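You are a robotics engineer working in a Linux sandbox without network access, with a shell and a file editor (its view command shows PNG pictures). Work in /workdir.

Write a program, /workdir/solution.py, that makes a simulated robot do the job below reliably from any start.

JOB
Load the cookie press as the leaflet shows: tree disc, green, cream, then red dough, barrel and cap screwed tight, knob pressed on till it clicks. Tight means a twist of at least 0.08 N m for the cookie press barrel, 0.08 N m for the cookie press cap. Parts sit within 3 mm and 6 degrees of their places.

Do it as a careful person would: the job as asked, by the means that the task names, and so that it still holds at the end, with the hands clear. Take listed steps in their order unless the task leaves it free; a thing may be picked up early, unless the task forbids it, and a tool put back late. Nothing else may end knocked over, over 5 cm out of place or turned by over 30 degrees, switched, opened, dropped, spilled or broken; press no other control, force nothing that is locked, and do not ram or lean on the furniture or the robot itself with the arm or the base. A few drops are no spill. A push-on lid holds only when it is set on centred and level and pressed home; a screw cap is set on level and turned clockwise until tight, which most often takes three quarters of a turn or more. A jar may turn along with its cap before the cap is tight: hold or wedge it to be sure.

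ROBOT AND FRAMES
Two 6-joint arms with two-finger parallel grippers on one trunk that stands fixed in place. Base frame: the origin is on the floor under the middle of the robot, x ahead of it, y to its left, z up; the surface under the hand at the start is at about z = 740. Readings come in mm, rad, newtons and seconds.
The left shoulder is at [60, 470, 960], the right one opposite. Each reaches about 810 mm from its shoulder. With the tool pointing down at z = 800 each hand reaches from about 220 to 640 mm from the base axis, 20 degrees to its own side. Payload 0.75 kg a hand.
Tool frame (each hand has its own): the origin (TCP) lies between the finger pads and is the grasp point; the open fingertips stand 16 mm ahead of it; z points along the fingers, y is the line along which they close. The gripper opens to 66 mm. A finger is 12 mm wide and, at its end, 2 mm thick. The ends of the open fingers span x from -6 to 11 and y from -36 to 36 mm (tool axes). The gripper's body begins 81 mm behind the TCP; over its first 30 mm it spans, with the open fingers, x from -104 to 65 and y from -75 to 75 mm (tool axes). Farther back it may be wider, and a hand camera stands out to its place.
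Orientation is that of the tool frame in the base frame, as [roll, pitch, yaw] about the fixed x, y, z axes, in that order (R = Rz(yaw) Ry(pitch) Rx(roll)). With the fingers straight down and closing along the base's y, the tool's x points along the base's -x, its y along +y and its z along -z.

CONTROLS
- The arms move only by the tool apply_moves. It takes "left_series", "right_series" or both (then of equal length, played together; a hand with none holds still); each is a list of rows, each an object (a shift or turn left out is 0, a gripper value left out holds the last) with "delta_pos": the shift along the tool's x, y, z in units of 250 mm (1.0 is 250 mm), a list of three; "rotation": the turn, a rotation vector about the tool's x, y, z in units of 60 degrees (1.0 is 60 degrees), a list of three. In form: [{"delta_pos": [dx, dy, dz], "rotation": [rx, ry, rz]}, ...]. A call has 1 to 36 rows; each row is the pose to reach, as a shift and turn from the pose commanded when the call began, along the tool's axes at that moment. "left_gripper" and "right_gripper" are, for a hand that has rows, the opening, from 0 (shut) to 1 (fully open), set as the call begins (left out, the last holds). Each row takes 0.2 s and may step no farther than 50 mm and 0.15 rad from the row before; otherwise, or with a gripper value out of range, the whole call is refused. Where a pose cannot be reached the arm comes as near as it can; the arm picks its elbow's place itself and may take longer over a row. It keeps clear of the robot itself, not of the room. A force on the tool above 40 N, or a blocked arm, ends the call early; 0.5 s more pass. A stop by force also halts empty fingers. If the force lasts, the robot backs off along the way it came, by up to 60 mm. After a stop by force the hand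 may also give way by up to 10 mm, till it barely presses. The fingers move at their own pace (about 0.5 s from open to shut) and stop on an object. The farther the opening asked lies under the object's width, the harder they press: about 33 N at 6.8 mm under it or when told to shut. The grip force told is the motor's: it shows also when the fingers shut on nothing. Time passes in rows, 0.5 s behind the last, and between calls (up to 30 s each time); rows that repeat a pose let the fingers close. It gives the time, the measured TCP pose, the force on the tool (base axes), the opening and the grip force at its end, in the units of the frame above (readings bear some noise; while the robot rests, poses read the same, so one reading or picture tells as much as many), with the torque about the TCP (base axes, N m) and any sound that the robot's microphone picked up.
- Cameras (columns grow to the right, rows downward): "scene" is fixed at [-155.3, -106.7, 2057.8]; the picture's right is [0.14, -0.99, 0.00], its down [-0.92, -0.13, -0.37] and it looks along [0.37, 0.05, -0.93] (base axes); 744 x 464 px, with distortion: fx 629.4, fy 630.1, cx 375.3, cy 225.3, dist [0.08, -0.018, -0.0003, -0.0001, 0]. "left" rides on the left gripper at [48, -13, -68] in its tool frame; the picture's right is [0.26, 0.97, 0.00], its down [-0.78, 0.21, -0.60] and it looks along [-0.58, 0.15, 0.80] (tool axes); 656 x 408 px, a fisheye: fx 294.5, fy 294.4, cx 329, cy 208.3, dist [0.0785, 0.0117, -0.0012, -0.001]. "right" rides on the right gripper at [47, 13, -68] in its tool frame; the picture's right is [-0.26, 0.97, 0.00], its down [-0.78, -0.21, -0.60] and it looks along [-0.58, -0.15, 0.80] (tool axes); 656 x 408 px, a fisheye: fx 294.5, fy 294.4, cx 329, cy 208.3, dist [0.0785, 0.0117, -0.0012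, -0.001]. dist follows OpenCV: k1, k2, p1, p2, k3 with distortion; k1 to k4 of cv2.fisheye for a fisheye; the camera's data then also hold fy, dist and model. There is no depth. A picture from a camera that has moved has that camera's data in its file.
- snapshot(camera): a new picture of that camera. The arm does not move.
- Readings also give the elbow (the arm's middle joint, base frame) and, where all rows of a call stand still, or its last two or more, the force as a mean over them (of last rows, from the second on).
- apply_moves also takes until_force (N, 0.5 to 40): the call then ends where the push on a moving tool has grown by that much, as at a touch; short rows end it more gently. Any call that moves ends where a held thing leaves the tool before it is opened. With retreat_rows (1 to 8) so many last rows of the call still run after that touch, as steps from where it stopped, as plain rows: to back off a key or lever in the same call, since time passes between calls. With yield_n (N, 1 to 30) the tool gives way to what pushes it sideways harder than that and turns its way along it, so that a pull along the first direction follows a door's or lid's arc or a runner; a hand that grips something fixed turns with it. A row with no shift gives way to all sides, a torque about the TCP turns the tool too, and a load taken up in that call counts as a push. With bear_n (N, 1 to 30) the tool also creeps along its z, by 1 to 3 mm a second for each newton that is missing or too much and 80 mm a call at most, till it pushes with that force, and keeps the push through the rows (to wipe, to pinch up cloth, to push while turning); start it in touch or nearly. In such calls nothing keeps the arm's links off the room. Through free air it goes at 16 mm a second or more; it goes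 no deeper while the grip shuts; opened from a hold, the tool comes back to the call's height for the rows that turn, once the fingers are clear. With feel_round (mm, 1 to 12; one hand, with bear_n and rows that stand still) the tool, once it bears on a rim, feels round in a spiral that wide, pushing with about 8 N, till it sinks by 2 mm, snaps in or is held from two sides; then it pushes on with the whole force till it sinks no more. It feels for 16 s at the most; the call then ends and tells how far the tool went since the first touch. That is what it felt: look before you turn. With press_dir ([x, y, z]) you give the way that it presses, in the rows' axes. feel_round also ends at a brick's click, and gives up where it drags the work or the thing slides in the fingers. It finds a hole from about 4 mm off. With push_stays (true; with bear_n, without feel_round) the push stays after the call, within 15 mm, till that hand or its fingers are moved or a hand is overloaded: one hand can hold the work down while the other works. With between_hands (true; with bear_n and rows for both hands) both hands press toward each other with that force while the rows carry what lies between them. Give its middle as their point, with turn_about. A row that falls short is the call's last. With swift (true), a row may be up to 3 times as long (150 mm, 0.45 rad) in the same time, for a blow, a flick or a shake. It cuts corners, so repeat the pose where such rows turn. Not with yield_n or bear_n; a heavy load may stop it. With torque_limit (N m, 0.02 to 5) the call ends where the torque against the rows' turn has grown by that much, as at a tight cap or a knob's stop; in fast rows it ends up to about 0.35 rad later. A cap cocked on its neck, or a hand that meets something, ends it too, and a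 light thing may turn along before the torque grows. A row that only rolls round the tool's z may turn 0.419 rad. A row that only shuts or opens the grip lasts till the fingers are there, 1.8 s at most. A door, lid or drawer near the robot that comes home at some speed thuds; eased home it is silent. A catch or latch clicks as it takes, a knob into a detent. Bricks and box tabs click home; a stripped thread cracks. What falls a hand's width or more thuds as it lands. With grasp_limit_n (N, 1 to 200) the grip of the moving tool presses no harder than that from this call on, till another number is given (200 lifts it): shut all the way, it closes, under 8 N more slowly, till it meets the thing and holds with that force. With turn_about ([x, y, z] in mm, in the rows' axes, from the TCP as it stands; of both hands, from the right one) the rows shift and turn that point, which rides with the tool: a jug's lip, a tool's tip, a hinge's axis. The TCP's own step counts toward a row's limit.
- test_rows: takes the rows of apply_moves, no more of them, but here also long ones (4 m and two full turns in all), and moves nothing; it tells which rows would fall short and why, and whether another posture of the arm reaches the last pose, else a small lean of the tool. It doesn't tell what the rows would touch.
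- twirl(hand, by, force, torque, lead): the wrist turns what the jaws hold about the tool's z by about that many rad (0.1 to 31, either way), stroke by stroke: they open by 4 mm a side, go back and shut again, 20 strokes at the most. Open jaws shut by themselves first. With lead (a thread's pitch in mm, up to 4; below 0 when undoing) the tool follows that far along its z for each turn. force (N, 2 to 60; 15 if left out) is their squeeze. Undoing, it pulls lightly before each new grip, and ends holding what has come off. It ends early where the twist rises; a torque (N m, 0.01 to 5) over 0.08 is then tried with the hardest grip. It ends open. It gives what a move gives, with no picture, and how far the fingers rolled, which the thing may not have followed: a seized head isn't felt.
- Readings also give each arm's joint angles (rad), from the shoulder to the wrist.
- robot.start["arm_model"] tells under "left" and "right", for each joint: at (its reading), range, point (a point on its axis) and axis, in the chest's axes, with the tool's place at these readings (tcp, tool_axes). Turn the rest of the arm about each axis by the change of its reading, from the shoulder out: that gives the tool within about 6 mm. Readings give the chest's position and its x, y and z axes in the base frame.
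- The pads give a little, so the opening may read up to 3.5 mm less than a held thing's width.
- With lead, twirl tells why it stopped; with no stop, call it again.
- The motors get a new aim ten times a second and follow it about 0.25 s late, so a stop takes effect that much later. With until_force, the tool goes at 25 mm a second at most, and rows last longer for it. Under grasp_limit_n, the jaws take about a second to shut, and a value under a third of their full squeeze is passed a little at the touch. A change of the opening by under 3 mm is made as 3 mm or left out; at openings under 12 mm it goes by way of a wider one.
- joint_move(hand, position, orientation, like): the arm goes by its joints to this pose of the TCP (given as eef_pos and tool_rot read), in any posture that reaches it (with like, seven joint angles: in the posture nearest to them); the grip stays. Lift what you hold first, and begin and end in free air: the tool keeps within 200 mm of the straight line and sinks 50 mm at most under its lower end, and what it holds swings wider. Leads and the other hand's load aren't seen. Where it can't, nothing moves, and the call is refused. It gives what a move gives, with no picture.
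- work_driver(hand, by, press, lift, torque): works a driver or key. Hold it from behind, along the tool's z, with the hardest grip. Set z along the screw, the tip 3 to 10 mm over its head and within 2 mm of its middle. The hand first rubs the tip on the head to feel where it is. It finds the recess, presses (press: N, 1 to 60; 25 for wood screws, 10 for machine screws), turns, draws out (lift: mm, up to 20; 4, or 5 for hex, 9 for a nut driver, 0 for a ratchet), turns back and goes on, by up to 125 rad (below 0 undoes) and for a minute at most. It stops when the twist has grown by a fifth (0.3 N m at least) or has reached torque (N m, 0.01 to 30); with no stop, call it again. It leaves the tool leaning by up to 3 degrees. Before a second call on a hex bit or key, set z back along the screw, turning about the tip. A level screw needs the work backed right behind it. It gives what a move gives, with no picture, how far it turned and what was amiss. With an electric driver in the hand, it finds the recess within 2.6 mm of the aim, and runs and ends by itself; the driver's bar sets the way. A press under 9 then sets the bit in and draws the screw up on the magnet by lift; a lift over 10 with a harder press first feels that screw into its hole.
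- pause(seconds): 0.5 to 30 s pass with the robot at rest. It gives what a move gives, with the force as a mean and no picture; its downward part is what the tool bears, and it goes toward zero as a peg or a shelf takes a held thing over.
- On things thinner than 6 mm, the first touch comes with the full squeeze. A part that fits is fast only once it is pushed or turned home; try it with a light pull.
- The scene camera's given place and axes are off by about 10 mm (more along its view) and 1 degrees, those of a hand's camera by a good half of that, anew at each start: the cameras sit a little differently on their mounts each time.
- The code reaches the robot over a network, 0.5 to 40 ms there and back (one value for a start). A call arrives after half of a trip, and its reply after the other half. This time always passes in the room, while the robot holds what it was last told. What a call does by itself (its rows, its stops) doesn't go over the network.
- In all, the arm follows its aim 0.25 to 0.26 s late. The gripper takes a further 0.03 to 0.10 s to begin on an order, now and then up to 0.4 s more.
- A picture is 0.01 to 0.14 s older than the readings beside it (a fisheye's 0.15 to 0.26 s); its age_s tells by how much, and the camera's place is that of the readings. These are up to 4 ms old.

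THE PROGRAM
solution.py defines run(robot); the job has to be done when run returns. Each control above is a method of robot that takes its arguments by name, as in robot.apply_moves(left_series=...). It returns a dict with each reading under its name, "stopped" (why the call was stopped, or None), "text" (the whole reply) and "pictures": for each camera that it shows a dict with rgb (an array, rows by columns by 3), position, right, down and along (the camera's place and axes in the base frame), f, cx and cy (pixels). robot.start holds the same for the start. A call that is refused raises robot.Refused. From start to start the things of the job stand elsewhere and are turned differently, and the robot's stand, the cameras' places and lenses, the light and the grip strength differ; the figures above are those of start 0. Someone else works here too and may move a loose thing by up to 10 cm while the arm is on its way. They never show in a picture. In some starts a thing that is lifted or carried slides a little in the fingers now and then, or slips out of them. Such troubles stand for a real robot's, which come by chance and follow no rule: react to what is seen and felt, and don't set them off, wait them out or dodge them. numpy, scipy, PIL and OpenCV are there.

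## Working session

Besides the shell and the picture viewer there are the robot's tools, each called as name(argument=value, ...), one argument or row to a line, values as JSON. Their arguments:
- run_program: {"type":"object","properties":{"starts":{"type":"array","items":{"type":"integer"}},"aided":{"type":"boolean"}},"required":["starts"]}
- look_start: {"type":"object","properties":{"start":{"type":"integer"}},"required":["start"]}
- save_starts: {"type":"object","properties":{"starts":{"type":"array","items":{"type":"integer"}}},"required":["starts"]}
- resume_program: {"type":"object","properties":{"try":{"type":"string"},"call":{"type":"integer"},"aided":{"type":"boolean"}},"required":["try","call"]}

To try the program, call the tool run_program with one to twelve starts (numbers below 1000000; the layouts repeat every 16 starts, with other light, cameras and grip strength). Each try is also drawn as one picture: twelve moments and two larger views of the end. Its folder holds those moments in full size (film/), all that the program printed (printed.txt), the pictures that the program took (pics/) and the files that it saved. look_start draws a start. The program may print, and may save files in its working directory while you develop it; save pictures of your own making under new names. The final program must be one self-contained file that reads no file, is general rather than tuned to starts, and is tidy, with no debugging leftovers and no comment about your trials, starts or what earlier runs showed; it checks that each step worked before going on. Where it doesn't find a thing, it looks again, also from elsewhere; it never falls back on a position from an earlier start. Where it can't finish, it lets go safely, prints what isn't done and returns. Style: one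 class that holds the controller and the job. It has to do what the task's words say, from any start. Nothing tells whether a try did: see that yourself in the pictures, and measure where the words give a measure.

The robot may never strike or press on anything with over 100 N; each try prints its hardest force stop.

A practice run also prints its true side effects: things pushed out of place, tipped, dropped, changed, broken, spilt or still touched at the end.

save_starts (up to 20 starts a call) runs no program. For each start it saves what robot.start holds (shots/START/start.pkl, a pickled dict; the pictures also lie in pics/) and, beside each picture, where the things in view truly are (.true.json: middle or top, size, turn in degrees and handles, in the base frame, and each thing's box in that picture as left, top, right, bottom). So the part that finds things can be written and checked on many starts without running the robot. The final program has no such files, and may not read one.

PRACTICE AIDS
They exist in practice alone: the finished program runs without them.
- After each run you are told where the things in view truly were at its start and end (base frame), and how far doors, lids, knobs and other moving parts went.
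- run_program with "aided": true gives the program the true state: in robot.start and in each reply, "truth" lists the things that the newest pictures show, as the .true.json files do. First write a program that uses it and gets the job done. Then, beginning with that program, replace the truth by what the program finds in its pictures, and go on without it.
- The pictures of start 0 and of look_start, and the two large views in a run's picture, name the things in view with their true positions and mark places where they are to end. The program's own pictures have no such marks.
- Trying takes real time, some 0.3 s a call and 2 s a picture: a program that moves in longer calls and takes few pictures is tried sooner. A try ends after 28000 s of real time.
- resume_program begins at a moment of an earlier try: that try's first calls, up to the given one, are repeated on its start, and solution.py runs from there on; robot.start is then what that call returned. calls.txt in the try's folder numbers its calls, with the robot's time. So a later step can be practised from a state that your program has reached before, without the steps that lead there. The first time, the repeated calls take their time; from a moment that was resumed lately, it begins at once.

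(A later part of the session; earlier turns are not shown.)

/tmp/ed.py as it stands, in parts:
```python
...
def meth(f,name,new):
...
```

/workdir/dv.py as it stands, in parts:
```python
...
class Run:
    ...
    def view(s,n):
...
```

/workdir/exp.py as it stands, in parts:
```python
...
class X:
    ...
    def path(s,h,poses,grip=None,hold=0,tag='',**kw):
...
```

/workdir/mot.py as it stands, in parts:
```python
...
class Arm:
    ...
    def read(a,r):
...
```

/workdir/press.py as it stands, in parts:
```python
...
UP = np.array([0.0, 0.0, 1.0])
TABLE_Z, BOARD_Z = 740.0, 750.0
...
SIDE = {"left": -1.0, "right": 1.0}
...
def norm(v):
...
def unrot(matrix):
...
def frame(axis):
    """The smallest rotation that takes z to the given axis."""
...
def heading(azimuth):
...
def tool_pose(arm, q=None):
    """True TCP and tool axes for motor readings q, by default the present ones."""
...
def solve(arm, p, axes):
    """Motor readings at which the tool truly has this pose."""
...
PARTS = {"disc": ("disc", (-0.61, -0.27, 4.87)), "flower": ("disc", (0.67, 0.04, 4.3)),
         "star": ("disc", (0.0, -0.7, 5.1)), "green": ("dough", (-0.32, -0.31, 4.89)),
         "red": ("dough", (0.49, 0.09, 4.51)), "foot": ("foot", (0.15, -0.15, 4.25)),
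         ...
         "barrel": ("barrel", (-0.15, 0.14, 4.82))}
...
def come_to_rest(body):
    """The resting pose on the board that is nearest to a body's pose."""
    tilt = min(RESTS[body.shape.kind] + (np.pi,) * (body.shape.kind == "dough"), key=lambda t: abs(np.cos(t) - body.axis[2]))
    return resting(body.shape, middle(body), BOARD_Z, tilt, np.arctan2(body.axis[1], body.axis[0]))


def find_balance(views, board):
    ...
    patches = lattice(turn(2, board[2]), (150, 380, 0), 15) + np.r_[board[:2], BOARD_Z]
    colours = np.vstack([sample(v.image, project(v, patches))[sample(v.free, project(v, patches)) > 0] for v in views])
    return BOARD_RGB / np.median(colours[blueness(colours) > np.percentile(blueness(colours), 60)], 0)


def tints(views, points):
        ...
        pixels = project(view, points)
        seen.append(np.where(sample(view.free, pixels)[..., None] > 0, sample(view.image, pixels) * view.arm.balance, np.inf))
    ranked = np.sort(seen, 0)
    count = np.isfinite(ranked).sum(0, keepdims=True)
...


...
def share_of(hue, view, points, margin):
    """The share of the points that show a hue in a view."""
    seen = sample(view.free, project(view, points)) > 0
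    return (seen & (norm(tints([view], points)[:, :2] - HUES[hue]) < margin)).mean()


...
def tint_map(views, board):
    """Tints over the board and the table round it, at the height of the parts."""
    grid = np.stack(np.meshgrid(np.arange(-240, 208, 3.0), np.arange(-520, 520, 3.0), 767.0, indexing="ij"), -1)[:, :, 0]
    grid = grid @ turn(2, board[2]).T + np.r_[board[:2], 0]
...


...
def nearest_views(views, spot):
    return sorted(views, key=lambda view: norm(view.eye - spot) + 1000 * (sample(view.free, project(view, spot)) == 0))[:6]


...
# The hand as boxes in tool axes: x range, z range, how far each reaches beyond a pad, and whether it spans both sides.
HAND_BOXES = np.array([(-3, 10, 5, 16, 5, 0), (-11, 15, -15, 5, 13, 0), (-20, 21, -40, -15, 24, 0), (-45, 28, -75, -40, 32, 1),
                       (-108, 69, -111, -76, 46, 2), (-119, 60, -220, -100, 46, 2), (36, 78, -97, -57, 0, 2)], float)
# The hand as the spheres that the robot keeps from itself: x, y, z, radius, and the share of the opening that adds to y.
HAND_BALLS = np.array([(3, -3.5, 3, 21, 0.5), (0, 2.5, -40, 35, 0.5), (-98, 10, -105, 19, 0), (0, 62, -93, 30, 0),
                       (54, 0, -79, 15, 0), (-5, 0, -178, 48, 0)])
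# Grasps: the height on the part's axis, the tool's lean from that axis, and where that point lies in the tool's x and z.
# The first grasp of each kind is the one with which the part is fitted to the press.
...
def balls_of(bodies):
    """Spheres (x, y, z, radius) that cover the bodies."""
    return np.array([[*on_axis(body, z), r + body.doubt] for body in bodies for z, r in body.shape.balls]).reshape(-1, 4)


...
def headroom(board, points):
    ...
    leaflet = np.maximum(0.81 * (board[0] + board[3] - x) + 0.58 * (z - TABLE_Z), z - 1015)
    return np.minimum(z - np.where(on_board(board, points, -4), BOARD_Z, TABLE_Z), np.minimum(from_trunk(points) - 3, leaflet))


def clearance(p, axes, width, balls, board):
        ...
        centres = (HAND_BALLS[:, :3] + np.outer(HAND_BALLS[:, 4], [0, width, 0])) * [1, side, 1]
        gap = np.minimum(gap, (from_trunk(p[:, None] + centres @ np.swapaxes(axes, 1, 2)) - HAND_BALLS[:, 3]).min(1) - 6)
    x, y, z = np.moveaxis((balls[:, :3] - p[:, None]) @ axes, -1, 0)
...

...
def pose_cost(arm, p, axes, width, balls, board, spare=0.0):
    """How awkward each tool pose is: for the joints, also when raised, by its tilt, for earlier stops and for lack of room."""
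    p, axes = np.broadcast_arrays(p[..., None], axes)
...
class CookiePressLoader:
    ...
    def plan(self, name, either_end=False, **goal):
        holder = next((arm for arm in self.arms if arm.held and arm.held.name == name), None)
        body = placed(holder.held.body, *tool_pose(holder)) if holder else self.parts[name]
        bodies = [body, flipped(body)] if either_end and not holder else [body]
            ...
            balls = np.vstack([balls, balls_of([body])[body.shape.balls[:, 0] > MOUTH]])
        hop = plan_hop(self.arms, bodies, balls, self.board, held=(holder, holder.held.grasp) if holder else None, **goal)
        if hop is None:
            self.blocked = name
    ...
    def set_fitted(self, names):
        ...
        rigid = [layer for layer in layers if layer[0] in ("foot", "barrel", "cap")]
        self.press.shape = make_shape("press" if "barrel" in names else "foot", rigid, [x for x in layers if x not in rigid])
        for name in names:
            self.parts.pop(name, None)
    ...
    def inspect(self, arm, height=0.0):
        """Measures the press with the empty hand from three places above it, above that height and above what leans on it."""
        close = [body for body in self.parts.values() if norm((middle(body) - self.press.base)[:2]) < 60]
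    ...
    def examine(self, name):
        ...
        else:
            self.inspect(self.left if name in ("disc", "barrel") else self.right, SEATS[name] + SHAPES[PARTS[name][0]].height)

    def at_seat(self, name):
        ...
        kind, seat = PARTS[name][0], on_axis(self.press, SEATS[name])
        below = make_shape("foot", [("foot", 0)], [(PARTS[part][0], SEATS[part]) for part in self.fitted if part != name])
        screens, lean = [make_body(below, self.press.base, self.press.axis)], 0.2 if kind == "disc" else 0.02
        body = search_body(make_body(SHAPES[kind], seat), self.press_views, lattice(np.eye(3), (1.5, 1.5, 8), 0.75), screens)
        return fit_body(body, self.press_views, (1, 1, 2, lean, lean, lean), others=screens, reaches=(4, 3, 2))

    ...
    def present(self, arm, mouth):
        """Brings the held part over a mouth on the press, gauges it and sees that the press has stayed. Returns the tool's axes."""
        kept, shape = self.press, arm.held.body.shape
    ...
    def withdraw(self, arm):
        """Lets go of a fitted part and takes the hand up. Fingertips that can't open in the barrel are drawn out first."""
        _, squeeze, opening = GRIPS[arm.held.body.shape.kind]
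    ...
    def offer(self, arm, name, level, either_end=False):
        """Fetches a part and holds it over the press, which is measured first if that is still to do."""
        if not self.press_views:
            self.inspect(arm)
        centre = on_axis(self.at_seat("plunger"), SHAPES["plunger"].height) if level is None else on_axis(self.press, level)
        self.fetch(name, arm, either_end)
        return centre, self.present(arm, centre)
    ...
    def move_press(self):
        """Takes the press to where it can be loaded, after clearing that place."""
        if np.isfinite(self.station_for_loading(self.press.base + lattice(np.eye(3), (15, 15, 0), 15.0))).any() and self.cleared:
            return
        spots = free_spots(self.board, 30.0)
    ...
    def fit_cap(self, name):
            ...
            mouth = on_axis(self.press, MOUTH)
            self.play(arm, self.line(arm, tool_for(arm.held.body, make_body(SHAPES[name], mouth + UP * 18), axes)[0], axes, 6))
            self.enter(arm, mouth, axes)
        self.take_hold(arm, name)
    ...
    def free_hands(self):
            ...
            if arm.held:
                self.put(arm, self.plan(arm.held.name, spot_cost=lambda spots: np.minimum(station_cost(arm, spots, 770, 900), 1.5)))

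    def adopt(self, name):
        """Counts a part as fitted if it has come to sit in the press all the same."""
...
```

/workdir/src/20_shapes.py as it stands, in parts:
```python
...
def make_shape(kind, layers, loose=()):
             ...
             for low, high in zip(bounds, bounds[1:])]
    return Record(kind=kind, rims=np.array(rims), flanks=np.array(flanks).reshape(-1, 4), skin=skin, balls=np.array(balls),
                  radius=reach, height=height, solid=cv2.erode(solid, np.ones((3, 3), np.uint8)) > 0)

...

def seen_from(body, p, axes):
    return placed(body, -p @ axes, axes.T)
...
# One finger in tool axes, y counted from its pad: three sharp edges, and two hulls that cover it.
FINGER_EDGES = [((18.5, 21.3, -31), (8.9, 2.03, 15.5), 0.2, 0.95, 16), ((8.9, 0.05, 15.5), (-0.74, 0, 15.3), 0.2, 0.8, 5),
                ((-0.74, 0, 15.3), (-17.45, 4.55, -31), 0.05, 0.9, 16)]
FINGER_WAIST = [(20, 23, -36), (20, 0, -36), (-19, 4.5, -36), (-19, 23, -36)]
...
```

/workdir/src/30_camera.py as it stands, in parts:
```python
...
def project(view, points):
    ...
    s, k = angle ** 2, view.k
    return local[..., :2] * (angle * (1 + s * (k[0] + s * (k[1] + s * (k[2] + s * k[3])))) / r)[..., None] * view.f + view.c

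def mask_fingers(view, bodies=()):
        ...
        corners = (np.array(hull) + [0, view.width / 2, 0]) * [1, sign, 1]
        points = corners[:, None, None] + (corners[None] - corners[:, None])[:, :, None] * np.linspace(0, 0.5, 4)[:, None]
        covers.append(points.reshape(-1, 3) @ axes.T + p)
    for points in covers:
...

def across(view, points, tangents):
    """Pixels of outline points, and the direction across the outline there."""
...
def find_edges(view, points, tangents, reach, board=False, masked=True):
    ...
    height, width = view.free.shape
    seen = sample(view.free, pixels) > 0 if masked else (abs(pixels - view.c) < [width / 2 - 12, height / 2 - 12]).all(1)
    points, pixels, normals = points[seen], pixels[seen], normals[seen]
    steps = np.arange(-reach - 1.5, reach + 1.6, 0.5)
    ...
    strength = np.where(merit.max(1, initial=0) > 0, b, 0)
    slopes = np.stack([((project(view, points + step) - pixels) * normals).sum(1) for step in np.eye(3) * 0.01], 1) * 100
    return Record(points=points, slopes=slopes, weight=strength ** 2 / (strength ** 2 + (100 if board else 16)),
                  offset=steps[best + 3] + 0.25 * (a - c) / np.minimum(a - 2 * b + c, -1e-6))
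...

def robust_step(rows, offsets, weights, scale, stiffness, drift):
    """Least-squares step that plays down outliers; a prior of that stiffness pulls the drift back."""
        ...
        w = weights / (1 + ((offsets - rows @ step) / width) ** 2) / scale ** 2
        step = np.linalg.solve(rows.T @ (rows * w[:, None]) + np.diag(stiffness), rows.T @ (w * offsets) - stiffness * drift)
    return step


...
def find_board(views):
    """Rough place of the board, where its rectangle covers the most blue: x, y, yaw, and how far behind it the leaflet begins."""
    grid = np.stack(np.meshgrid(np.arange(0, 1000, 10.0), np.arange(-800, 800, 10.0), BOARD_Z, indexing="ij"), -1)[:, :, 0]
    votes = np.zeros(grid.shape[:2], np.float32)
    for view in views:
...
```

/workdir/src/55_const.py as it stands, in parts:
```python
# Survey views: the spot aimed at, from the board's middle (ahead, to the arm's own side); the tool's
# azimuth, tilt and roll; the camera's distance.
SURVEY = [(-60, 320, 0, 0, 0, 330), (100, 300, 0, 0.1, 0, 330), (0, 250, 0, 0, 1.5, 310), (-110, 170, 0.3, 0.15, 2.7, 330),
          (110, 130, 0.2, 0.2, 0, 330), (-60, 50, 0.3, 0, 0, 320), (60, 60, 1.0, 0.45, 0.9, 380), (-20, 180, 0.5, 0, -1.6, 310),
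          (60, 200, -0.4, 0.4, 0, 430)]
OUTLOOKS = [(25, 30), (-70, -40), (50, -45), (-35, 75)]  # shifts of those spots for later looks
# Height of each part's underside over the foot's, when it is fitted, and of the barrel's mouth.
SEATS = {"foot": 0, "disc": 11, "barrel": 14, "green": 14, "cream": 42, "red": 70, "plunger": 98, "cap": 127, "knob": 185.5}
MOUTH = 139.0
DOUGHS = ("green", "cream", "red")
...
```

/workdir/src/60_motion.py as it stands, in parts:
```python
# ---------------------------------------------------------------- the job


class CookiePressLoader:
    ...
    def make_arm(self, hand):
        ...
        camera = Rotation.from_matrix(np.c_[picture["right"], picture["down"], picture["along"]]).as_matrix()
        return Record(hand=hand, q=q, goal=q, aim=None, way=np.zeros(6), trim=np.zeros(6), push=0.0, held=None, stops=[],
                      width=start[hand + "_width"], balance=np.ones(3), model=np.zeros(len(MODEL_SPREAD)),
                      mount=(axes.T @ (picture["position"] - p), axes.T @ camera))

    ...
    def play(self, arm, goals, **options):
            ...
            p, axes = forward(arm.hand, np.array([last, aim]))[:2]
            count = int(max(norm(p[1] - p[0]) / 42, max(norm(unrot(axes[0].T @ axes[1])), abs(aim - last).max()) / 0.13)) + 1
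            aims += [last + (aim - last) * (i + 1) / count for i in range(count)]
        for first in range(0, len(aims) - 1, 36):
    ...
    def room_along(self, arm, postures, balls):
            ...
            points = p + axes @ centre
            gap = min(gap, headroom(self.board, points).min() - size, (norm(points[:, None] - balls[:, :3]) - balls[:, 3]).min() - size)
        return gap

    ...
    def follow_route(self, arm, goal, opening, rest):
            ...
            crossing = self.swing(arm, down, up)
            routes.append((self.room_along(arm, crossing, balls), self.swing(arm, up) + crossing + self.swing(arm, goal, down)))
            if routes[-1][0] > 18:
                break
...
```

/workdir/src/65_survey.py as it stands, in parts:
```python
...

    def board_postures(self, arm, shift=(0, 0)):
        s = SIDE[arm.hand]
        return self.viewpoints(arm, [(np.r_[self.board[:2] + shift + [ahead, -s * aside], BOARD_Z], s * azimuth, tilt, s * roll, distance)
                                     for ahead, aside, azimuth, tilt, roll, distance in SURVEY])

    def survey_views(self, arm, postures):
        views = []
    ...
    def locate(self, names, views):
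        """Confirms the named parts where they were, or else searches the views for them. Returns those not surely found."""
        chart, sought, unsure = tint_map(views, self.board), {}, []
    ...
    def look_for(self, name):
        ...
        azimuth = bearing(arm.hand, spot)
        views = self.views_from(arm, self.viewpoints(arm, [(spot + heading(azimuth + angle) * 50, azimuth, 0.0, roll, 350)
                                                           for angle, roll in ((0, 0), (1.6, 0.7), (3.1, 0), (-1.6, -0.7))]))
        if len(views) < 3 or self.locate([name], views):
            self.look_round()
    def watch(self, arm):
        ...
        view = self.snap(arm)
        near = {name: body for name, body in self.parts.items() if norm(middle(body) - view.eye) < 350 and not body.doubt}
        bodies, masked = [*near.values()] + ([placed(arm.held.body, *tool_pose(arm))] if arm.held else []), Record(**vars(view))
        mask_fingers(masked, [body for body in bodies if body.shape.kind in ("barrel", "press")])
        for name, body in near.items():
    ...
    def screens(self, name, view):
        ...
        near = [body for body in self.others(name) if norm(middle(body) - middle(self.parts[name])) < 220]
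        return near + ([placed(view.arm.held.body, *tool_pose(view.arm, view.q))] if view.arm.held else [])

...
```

```bash
cd /workdir; cat > /tmp/e8.py <<'E'
import sys,re,glob; sys.path.insert(0,'/tmp'); from ed import *
sub('20_shapes.py','''    return Record(kind=kind, rims=np.array(rims), flanks=np.array(flanks).reshape(-1, 4), skin=skin, balls=np.array(balls),
                  radius=reach, height=height, solid=cv2.erode(solid, np.ones((3, 3), np.uint8)) > 0)''','''    return Record(kind=kind, rims=np.array(rims), flanks=np.array(flanks).reshape(-1, 4), skin=skin, radius=reach,
                  height=height, balls=np.array(balls), solid=cv2.erode(solid, np.ones((3, 3), np.uint8)) > 0)''')
sub('20_shapes.py','0.2, 0.95, 16), ((8.9','0.2, 0.95, 16),\n                ((8.9')
sub('20_shapes.py','''def seen_from(''','''def in_hand(arm, q=None):
    """The body that an arm holds, in the base frame."""
    return placed(arm.held.body, *tool_pose(arm, q))


def seen_from(''')
sub('30_camera.py','''    return local[..., :2] * (angle * (1 + s * (k[0] + s * (k[1] + s * (k[2] + s * k[3])))) / r)[..., None] * view.f + view.c''','''    bent = angle * (1 + s * (k[0] + s * (k[1] + s * (k[2] + s * k[3]))))
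    return local[..., :2] * (bent / r)[..., None] * view.f + view.c''')
sub('30_camera.py','''        points = corners[:, None, None] + (corners[None] - corners[:, None])[:, :, None] * np.linspace(0, 0.5, 4)[:, None]
''','''        chords = corners[None] - corners[:, None]
        points = corners[:, None, None] + chords[:, :, None] * np.linspace(0, 0.5, 4)[:, None]
''')
sub('30_camera.py','''def across(''','''def in_sight(view, points):
    """Which of the points fall on pixels that show the room."""
    return sample(view.free, project(view, points)) > 0


def across(''')
sub('30_camera.py','''    seen = sample(view.free, pixels) > 0 if masked else (abs(pixels - view.c) < [width / 2 - 12, height / 2 - 12]).all(1)
''','''    seen = in_sight(view, points) if masked else (abs(pixels - view.c) < [width / 2 - 12, height / 2 - 12]).all(1)
''')
sub('30_camera.py','''    slopes = np.stack([((project(view, points + step) - pixels) * normals).sum(1) for step in np.eye(3) * 0.01], 1) * 100
''','''    slopes = ((project(view, points + np.eye(3)[:, None] * 0.01) - pixels) * normals).sum(2).T * 100
''')
sub('30_camera.py','''        step = np.linalg.solve(rows.T @ (rows * w[:, None]) + np.diag(stiffness), rows.T @ (w * offsets) - stiffness * drift)
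''','''        step = np.linalg.solve(rows.T @ (rows * w[:, None]) + np.diag(stiffness),
                               rows.T @ (w * offsets) - stiffness * drift)
''')
sub('30_camera.py','''    """Rough place of the board, where its rectangle covers the most blue: x, y, yaw, and how far behind it the leaflet begins."""
    grid = np.stack(np.meshgrid(np.arange(0, 1000, 10.0), np.arange(-800, 800, 10.0), BOARD_Z, indexing="ij"), -1)[:, :, 0]
''','''    """Rough place of the board, where it covers the most blue: x, y, yaw, and how far behind the leaflet begins."""
    grid = level_grid(np.arange(0, 1000, 10.0), np.arange(-800, 800, 10.0), BOARD_Z)
''')
sub('30_camera.py','''def robust_step(''','''def level_grid(xs, ys, z):
    return np.stack(np.meshgrid(xs, ys, z, indexing="ij"), -1)[:, :, 0]


def robust_step(''')
sub('40_find.py','''    tilt = min(RESTS[body.shape.kind] + (np.pi,) * (body.shape.kind == "dough"), key=lambda t: abs(np.cos(t) - body.axis[2]))
''','''    tilts = RESTS[body.shape.kind] + (np.pi,) * (body.shape.kind == "dough")
    tilt = min(tilts, key=lambda t: abs(np.cos(t) - body.axis[2]))
''')
sub('40_find.py','''    colours = np.vstack([sample(v.image, project(v, patches))[sample(v.free, project(v, patches)) > 0] for v in views])''','''    colours = np.vstack([sample(view.image, project(view, patches))[in_sight(view, patches)] for view in views])''')
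sub('40_find.py','''        seen.append(np.where(sample(view.free, pixels)[..., None] > 0, sample(view.image, pixels) * view.arm.balance, np.inf))
''','''        colours = sample(view.image, pixels) * view.arm.balance
        seen.append(np.where(sample(view.free, pixels)[..., None] > 0, colours, np.inf))
''')
sub('40_find.py','''    seen = sample(view.free, project(view, points)) > 0
    return (seen & (''','''    return (in_sight(view, points) & (''')
sub('40_find.py','''np.stack(np.meshgrid(np.arange(-240, 208, 3.0), np.arange(-520, 520, 3.0), 767.0, indexing="ij"), -1)[:, :, 0]''','''level_grid(np.arange(-240, 208, 3.0), np.arange(-520, 520, 3.0), 767.0)''')
sub('40_find.py','''1000 * (sample(view.free, project(view, spot)) == 0))[:6]''','''(0 if in_sight(view, spot) else 1000))[:6]''')
sub('50_plan.py','''(-20, 21, -40, -15, 24, 0), (-45, 28, -75, -40, 32, 1),
                       (-108, 69, -111, -76, 46, 2), (-119, 60, -220, -100, 46, 2), (36, 78, -97, -57, 0, 2)], float)''','''(-20, 21, -40, -15, 24, 0),
                       (-45, 28, -75, -40, 32, 1), (-108, 69, -111, -76, 46, 2), (-119, 60, -220, -100, 46, 2),
                       (36, 78, -97, -57, 0, 2)], float)''')
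sub('50_plan.py',"# The hand as the spheres that the robot keeps from itself: x, y, z, radius, and the share of the opening that adds to y.","# The hand as spheres that keep off the robot itself: x, y, z, radius, and the share of the opening that adds to y.")
sub('50_plan.py',"# Grasps: the height on the part's axis, the tool's lean from that axis, and where that point lies in the tool's x and z.","# Grasps: a height on the part's axis, the tool's lean from that axis, and that point's x and z in tool axes.")
sub('50_plan.py','''    return np.array([[*on_axis(body, z), r + body.doubt] for body in bodies for z, r in body.shape.balls]).reshape(-1, 4)''','''    balls = [[*on_axis(body, z), r + body.doubt] for body in bodies for z, r in body.shape.balls]
    return np.array(balls).reshape(-1, 4)''')
sub('50_plan.py','''    return np.minimum(z - np.where(on_board(board, points, -4), BOARD_Z, TABLE_Z), np.minimum(from_trunk(points) - 3, leaflet))''','''    floor = np.where(on_board(board, points, -4), BOARD_Z, TABLE_Z)
    return np.minimum(z - floor, np.minimum(from_trunk(points) - 3, leaflet))''')
sub('50_plan.py','''        gap = np.minimum(gap, (from_trunk(p[:, None] + centres @ np.swapaxes(axes, 1, 2)) - HAND_BALLS[:, 3]).min(1) - 6)''','''        centres = p[:, None] + centres @ np.swapaxes(axes, 1, 2)
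        gap = np.minimum(gap, (from_trunk(centres) - HAND_BALLS[:, 3]).min(1) - 6)''')
sub('50_plan.py',"How awkward each tool pose is: for the joints, also when raised, by its tilt, for earlier stops and for lack of room.","How awkward each tool pose is: by its tilt, for the joints, for stops met there and for lack of room.")
sub('55_const.py','''(0, 250, 0, 0, 1.5, 310), (-110, 170, 0.3, 0.15, 2.7, 330),
          (110, 130, 0.2, 0.2, 0, 330), (-60, 50, 0.3, 0, 0, 320), (60, 60, 1.0, 0.45, 0.9, 380), (-20, 180, 0.5, 0, -1.6, 310),
          (60,''','''(0, 250, 0, 0, 1.5, 310),
          (-110, 170, 0.3, 0.15, 2.7, 330), (110, 130, 0.2, 0.2, 0, 330), (-60, 50, 0.3, 0, 0, 320),
          (60, 60, 1.0, 0.45, 0.9, 380), (-20, 180, 0.5, 0, -1.6, 310), (60,''')
sub('55_const.py','"cap": 127, "knob"','"cap": 127,\n         "knob"')
sub('55_const.py','# Survey views:','# ---------------------------------------------------------------- the job\n\n# Survey views:')
sub('60_motion.py','# ---------------------------------------------------------------- the job\n\n','')
sub('60_motion.py','''push=0.0, held=None, stops=[],
                      width=start[hand + "_width"], balance=np.ones(3), model=np.zeros(len(MODEL_SPREAD)),
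''','''push=0.0, held=None,
                      stops=[], width=start[hand + "_width"], balance=np.ones(3), model=np.zeros(len(MODEL_SPREAD)),
''')
sub('60_motion.py','''            count = int(max(norm(p[1] - p[0]) / 42, max(norm(unrot(axes[0].T @ axes[1])), abs(aim - last).max()) / 0.13)) + 1
''','''            angle = max(norm(unrot(axes[0].T @ axes[1])), abs(aim - last).max())
            count = int(max(norm(p[1] - p[0]) / 42, angle / 0.13)) + 1
''')
sub('60_motion.py','''            gap = min(gap, headroom(self.board, points).min() - size, (norm(points[:, None] - balls[:, :3]) - balls[:, 3]).min() - size)
''','''            nearest = (norm(points[:, None] - balls[:, :3]) - balls[:, 3]).min()
            gap = min(gap, headroom(self.board, points).min() - size, nearest - size)
''')
sub('60_motion.py','''            routes.append((self.room_along(arm, crossing, balls), self.swing(arm, up) + crossing + self.swing(arm, goal, down)))
''','''            route = self.swing(arm, up) + crossing + self.swing(arm, goal, down)
            routes.append((self.room_along(arm, crossing, balls), route))
''')
meth('65_survey.py','board_postures','''
    def board_postures(self, arm, shift=(0, 0)):
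        s, centre = SIDE[arm.hand], np.r_[self.board[:2] + shift, BOARD_Z]
        return self.viewpoints(arm, [(centre + [ahead, -s * aside, 0], s * azimuth, tilt, s * roll, distance)
                                     for ahead, aside, azimuth, tilt, roll, distance in SURVEY])
''')
sub('65_survey.py',"Confirms the named parts where they were, or else searches the views for them. Returns those not surely found.","Confirms the named parts where they were, or searches the views. Returns those not surely found.")
sub('65_survey.py','''        views = self.views_from(arm, self.viewpoints(arm, [(spot + heading(azimuth + angle) * 50, azimuth, 0.0, roll, 350)
                                                           for angle, roll in ((0, 0), (1.6, 0.7), (3.1, 0), (-1.6, -0.7))]))
''','''        wishes = [(spot + heading(azimuth + angle) * 50, azimuth, 0.0, roll, 350)
                  for angle, roll in ((0, 0), (1.6, 0.7), (3.1, 0), (-1.6, -0.7))]
        views = self.views_from(arm, self.viewpoints(arm, wishes))
''')
sub('65_survey.py','''        near = {name: body for name, body in self.parts.items() if norm(middle(body) - view.eye) < 350 and not body.doubt}
''','''        near = {name: body for name, body in self.parts.items()
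                if norm(middle(body) - view.eye) < 350 and not body.doubt}
''')
sub('70_handle.py','''        hop = plan_hop(self.arms, bodies, balls, self.board, held=(holder, holder.held.grasp) if holder else None, **goal)
''','''        held = (holder, holder.held.grasp) if holder else None
        hop = plan_hop(self.arms, bodies, balls, self.board, held=held, **goal)
''')
sub('75_fit.py','''        self.press.shape = make_shape("press" if "barrel" in names else "foot", rigid, [x for x in layers if x not in rigid])
''','''        loose = [layer for layer in layers if layer not in rigid]
        self.press.shape = make_shape("press" if "barrel" in names else "foot", rigid, loose)
''')
sub('75_fit.py',"Measures the press with the empty hand from three places above it, above that height and above what leans on it.","Measures the press with the empty hand from three places, above that height and above all that is on it.")
sub('75_fit.py','''            self.inspect(self.left if name in ("disc", "barrel") else self.right, SEATS[name] + SHAPES[PARTS[name][0]].height)
''','''            arm = self.left if name in ("disc", "barrel") else self.right
            self.inspect(arm, SEATS[name] + SHAPES[PARTS[name][0]].height)
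''')
sub('75_fit.py','''        below = make_shape("foot", [("foot", 0)], [(PARTS[part][0], SEATS[part]) for part in self.fitted if part != name])
        screens, lean = [make_body(below, self.press.base, self.press.axis)], 0.2 if kind == "disc" else 0.02
        body = search_body(make_body(SHAPES[kind], seat), self.press_views, lattice(np.eye(3), (1.5, 1.5, 8), 0.75), screens)
''','''        rest = [(PARTS[part][0], SEATS[part]) for part in self.fitted if part != name]
        screens = [make_body(make_shape("foot", [("foot", 0)], rest), self.press.base, self.press.axis)]
        shifts, lean = lattice(np.eye(3), (1.5, 1.5, 8), 0.75), 0.2 if kind == "disc" else 0.02
        body = search_body(make_body(SHAPES[kind], seat), self.press_views, shifts, screens)
''')
sub('75_fit.py',"Brings the held part over a mouth on the press, gauges it and sees that the press has stayed. Returns the tool's axes.","Brings the held part over a mouth, gauges it and sees that the press has stayed. Returns the tool's axes.")
sub('75_fit.py',"Lets go of a fitted part and takes the hand up. Fingertips that can't open in the barrel are drawn out first.","Lets go of a fitted part and takes the hand up. Fingertips that the barrel holds shut are drawn out first.")
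sub('80_job.py','''        """Fetches a part and holds it over the press, which is measured first if that is still to do."""''','''        """Fetches a part and holds it over a level of the press, or for None over the rod's end."""''')
sub('80_job.py','''        centre = on_axis(self.at_seat("plunger"), SHAPES["plunger"].height) if level is None else on_axis(self.press, level)
''','''        if level is None:
            centre = on_axis(self.at_seat("plunger"), SHAPES["plunger"].height)
        else:
            centre = on_axis(self.press, level)
''')
sub('80_job.py','''        if np.isfinite(self.station_for_loading(self.press.base + lattice(np.eye(3), (15, 15, 0), 15.0))).any() and self.cleared:
''','''        here = self.press.base + lattice(np.eye(3), (15, 15, 0), 15.0)
        if self.cleared and np.isfinite(self.station_for_loading(here)).any():
''')
sub('80_job.py','''            self.play(arm, self.line(arm, tool_for(arm.held.body, make_body(SHAPES[name], mouth + UP * 18), axes)[0], axes, 6))
''','''            above = tool_for(arm.held.body, make_body(SHAPES[name], mouth + UP * 18), axes)[0]
            self.play(arm, self.line(arm, above, axes, 6))
''')
sub('80_job.py','''                self.put(arm, self.plan(arm.held.name, spot_cost=lambda spots: np.minimum(station_cost(arm, spots, 770, 900), 1.5)))
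''','''                self.put(arm, self.plan(arm.held.name,
                                        spot_cost=lambda spots: np.minimum(station_cost(arm, spots, 770, 900), 1.5)))
''')
for f in glob.glob('/workdir/src/[678]*.py'):
    s=open(f).read()
    s=s.replace('placed(arm.held.body, *tool_pose(arm))','in_hand(arm)').replace('placed(holder.held.body, *tool_pose(holder))','in_hand(holder)').replace('placed(view.arm.held.body, *tool_pose(view.arm, view.q))','in_hand(view.arm, view.q)')
    open(f,'w').write(s)
E
python3 /tmp/e8.py; python3 build.py; awk 'length>120' press.py; python3 -m pyflakes press.py 2>&1 | head; ./py /tmp/t7.py | tail -3; grep -n -B3 -A3 '^class\|^def run\|^# ---' press.py | grep -v '^--$' | cut -c1-80 | head -90
```

```text
1873 lines
python3.13: No module named pyflakes
Done (55, 'apply_moves')
   0    0.0  > survey 

15-BOARD_HALF = np.array([165.0, 400.0])
16-LEAFLET_BEHIND = 190.0  # the least distance from the board's middle to the f
17-
18:# ---------------------------------------------------------------- kinematics
19-
20-SIDE = {"left": -1.0, "right": 1.0}
21-SHOULDER = {hand: np.array([60.0, -470.0 * side, 960.0]) for hand, side in SI
161-    return droop - arm.way * FRICTION + arm.trim + load
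162-
163-
164:# ---------------------------------------------------------------- shapes
165-
166-# Cross-sections as (radius, height, whether that corner shows as a line ins
167-PROFILES = {
318-    return np.vstack(points), np.vstack(tangents)
319-
320-
321:# ---------------------------------------------------------------- pictures
322-
323-
324-def camera_pose(arm, q):
475-    return best
476-
477-
478:# ---------------------------------------------------------------- calibrati
479-
480-# Expected size of the errors: joint offsets, sag, shift of the shoulder, sh
481-MODEL_SPREAD = np.array([0.04, 0.04, 0.04, 0.07, 0.05, 0.07] + [0.015] * 3 +
559-        mask_fingers(view)
560-
561-
562:# ---------------------------------------------------------------- finding p
563-
564-# Each part's shape and its tint: log red/green, log blue/green and log gree
565-PARTS = {"disc": ("disc", (-0.61, -0.27, 4.87)), "flower": ("disc", (0.67, 0
746-    return body if body.match > sure_match(old.shape) else None
747-
748-
749:# ---------------------------------------------------------------- planning
750-
751-# The hand as boxes in tool axes: x range, z range, how far each reaches bey
752-HAND_BOXES = np.array([(-3, 10, 5, 16, 5, 0), (-11, 15, -15, 5, 13, 0), (-20
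947-    cost = sum(posture_cost(arm, spots * [1, 1, 0] + UP * z, pointing(azimut
948-    return np.where(spots[:, 0] > 285, cost, np.inf)
949-
950:# ---------------------------------------------------------------- the job
951-
952-# Survey views: the spot aimed at, from the board's middle (ahead, to the ar
953-# azimuth, tilt and roll; the camera's distance.
967-DITHER = [(0, 0), (0, 0), (1, 0), (-1, 0), (0, 1), (0, -1), (1.8, 0.8), (-1.
968-
969-
970:class CookiePressLoader:
971-    """Drives both arms by their hand cameras and loads the press step by st
972-
973-    A step that doesn't go as planned raises RuntimeError and is begun again
1869-        self.stand_down()
1870-
1871-
1872:def run(robot):
1873-    CookiePressLoader(robot).run()
```

```bash
cd /workdir; printf '\n' >> src/50_plan.py; python3 build.py; python3 - <<'E'
import ast,builtins,re,symtable
s=open('/workdir/press.py').read(); t=ast.parse(s)
top=symtable.symtable(s,'p','exec'); g={x.get_name() for x in top.get_symbols() if x.is_assigned() or x.is_imported() or x.is_namespace()}
def walk(tb):
    for x in tb.get_symbols():
        if x.is_global() and x.is_referenced() and x.get_name() not in g and not hasattr(builtins,x.get_name()): print('undefined',x.get_name(),tb.get_name())
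        if tb.get_type()=='function' and x.is_local() and not x.is_referenced() and not x.get_name().startswith(('_','.')) and not any(x.get_name() in [y.get_name() for y in c.get_symbols()] for c in tb.get_children()): print('unused local',x.get_name(),tb.get_name())
    for c in tb.get_children(): walk(c)
walk(top)
names=g|{n.name for n in ast.walk(t) if isinstance(n,ast.FunctionDef)}
for n in sorted(names):
    if len(re.findall(r'\b%s\b'%n,s))<2: print('unused',n)
for a in set(re.findall(r'self\.(\w+)',s)):
    if not re.search(r'def %s\b'%a,s) and not re.search(r'self\.%s\b[^\n]*= '%a,s): print('attr?',a)
E
timeout 60 ./py /tmp/t24.py 0 | head -4; ./py /tmp/t25.py | head -3
```

```text
1874 lines
unused local z make_shape
unused local line make_shape
unused local step lattice
unused local others fit_body
unused local others search_body
unused local some search_body
unused local patches find_balance
unused local board place_costs
unused local p place_costs
unused local axes place_costs
unused local width plan_hop
unused local gape plan_hop
unused local nearer plan_hop
unused local toll plan_hop
unused local arm plan_hop
unused local self line
unused local self swing
unused local self raised
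unused local self park_pose
unused local self viewpoint
unused local arm viewpoints
unused local extra viewpoints
unused local s board_postures
unused local centre board_postures
unused local s survey
unused local azimuth look_for
unused local name others
unused local self holds
unused local self height_of
unused local drop sink
unused __init__
040_start48 24 4s [] []
040_start50 23 5s [] []
040_start53 23 10s [] []
040_start55 24 10s [] []
[]
[589.   42.6 765.5] t90.4 m0.65
hop(left g23 lean-60 -> [430.4 322.4 750. ] t0.0) 56.4 [[ 0.3  0.9  0.3]Traceback (most recent call last):
  File "/tmp/t24.py", line 19, in <module>
    print(d[-11:],len(V),'%.0fs'%(time.time()-t0),miss,bad,flush=True)
    ~~~~~^^^^^^^^^^^^^^^^^^^^^^^^^^^^^^^^^^^^^^^^^^^^^^^^^^^^^^^^^^^^^
BrokenPipeError: [Errno 32] Broken pipe
Exception ignored on flushing sys.stdout:
BrokenPipeError: [Errno 32] Broken pipe
```

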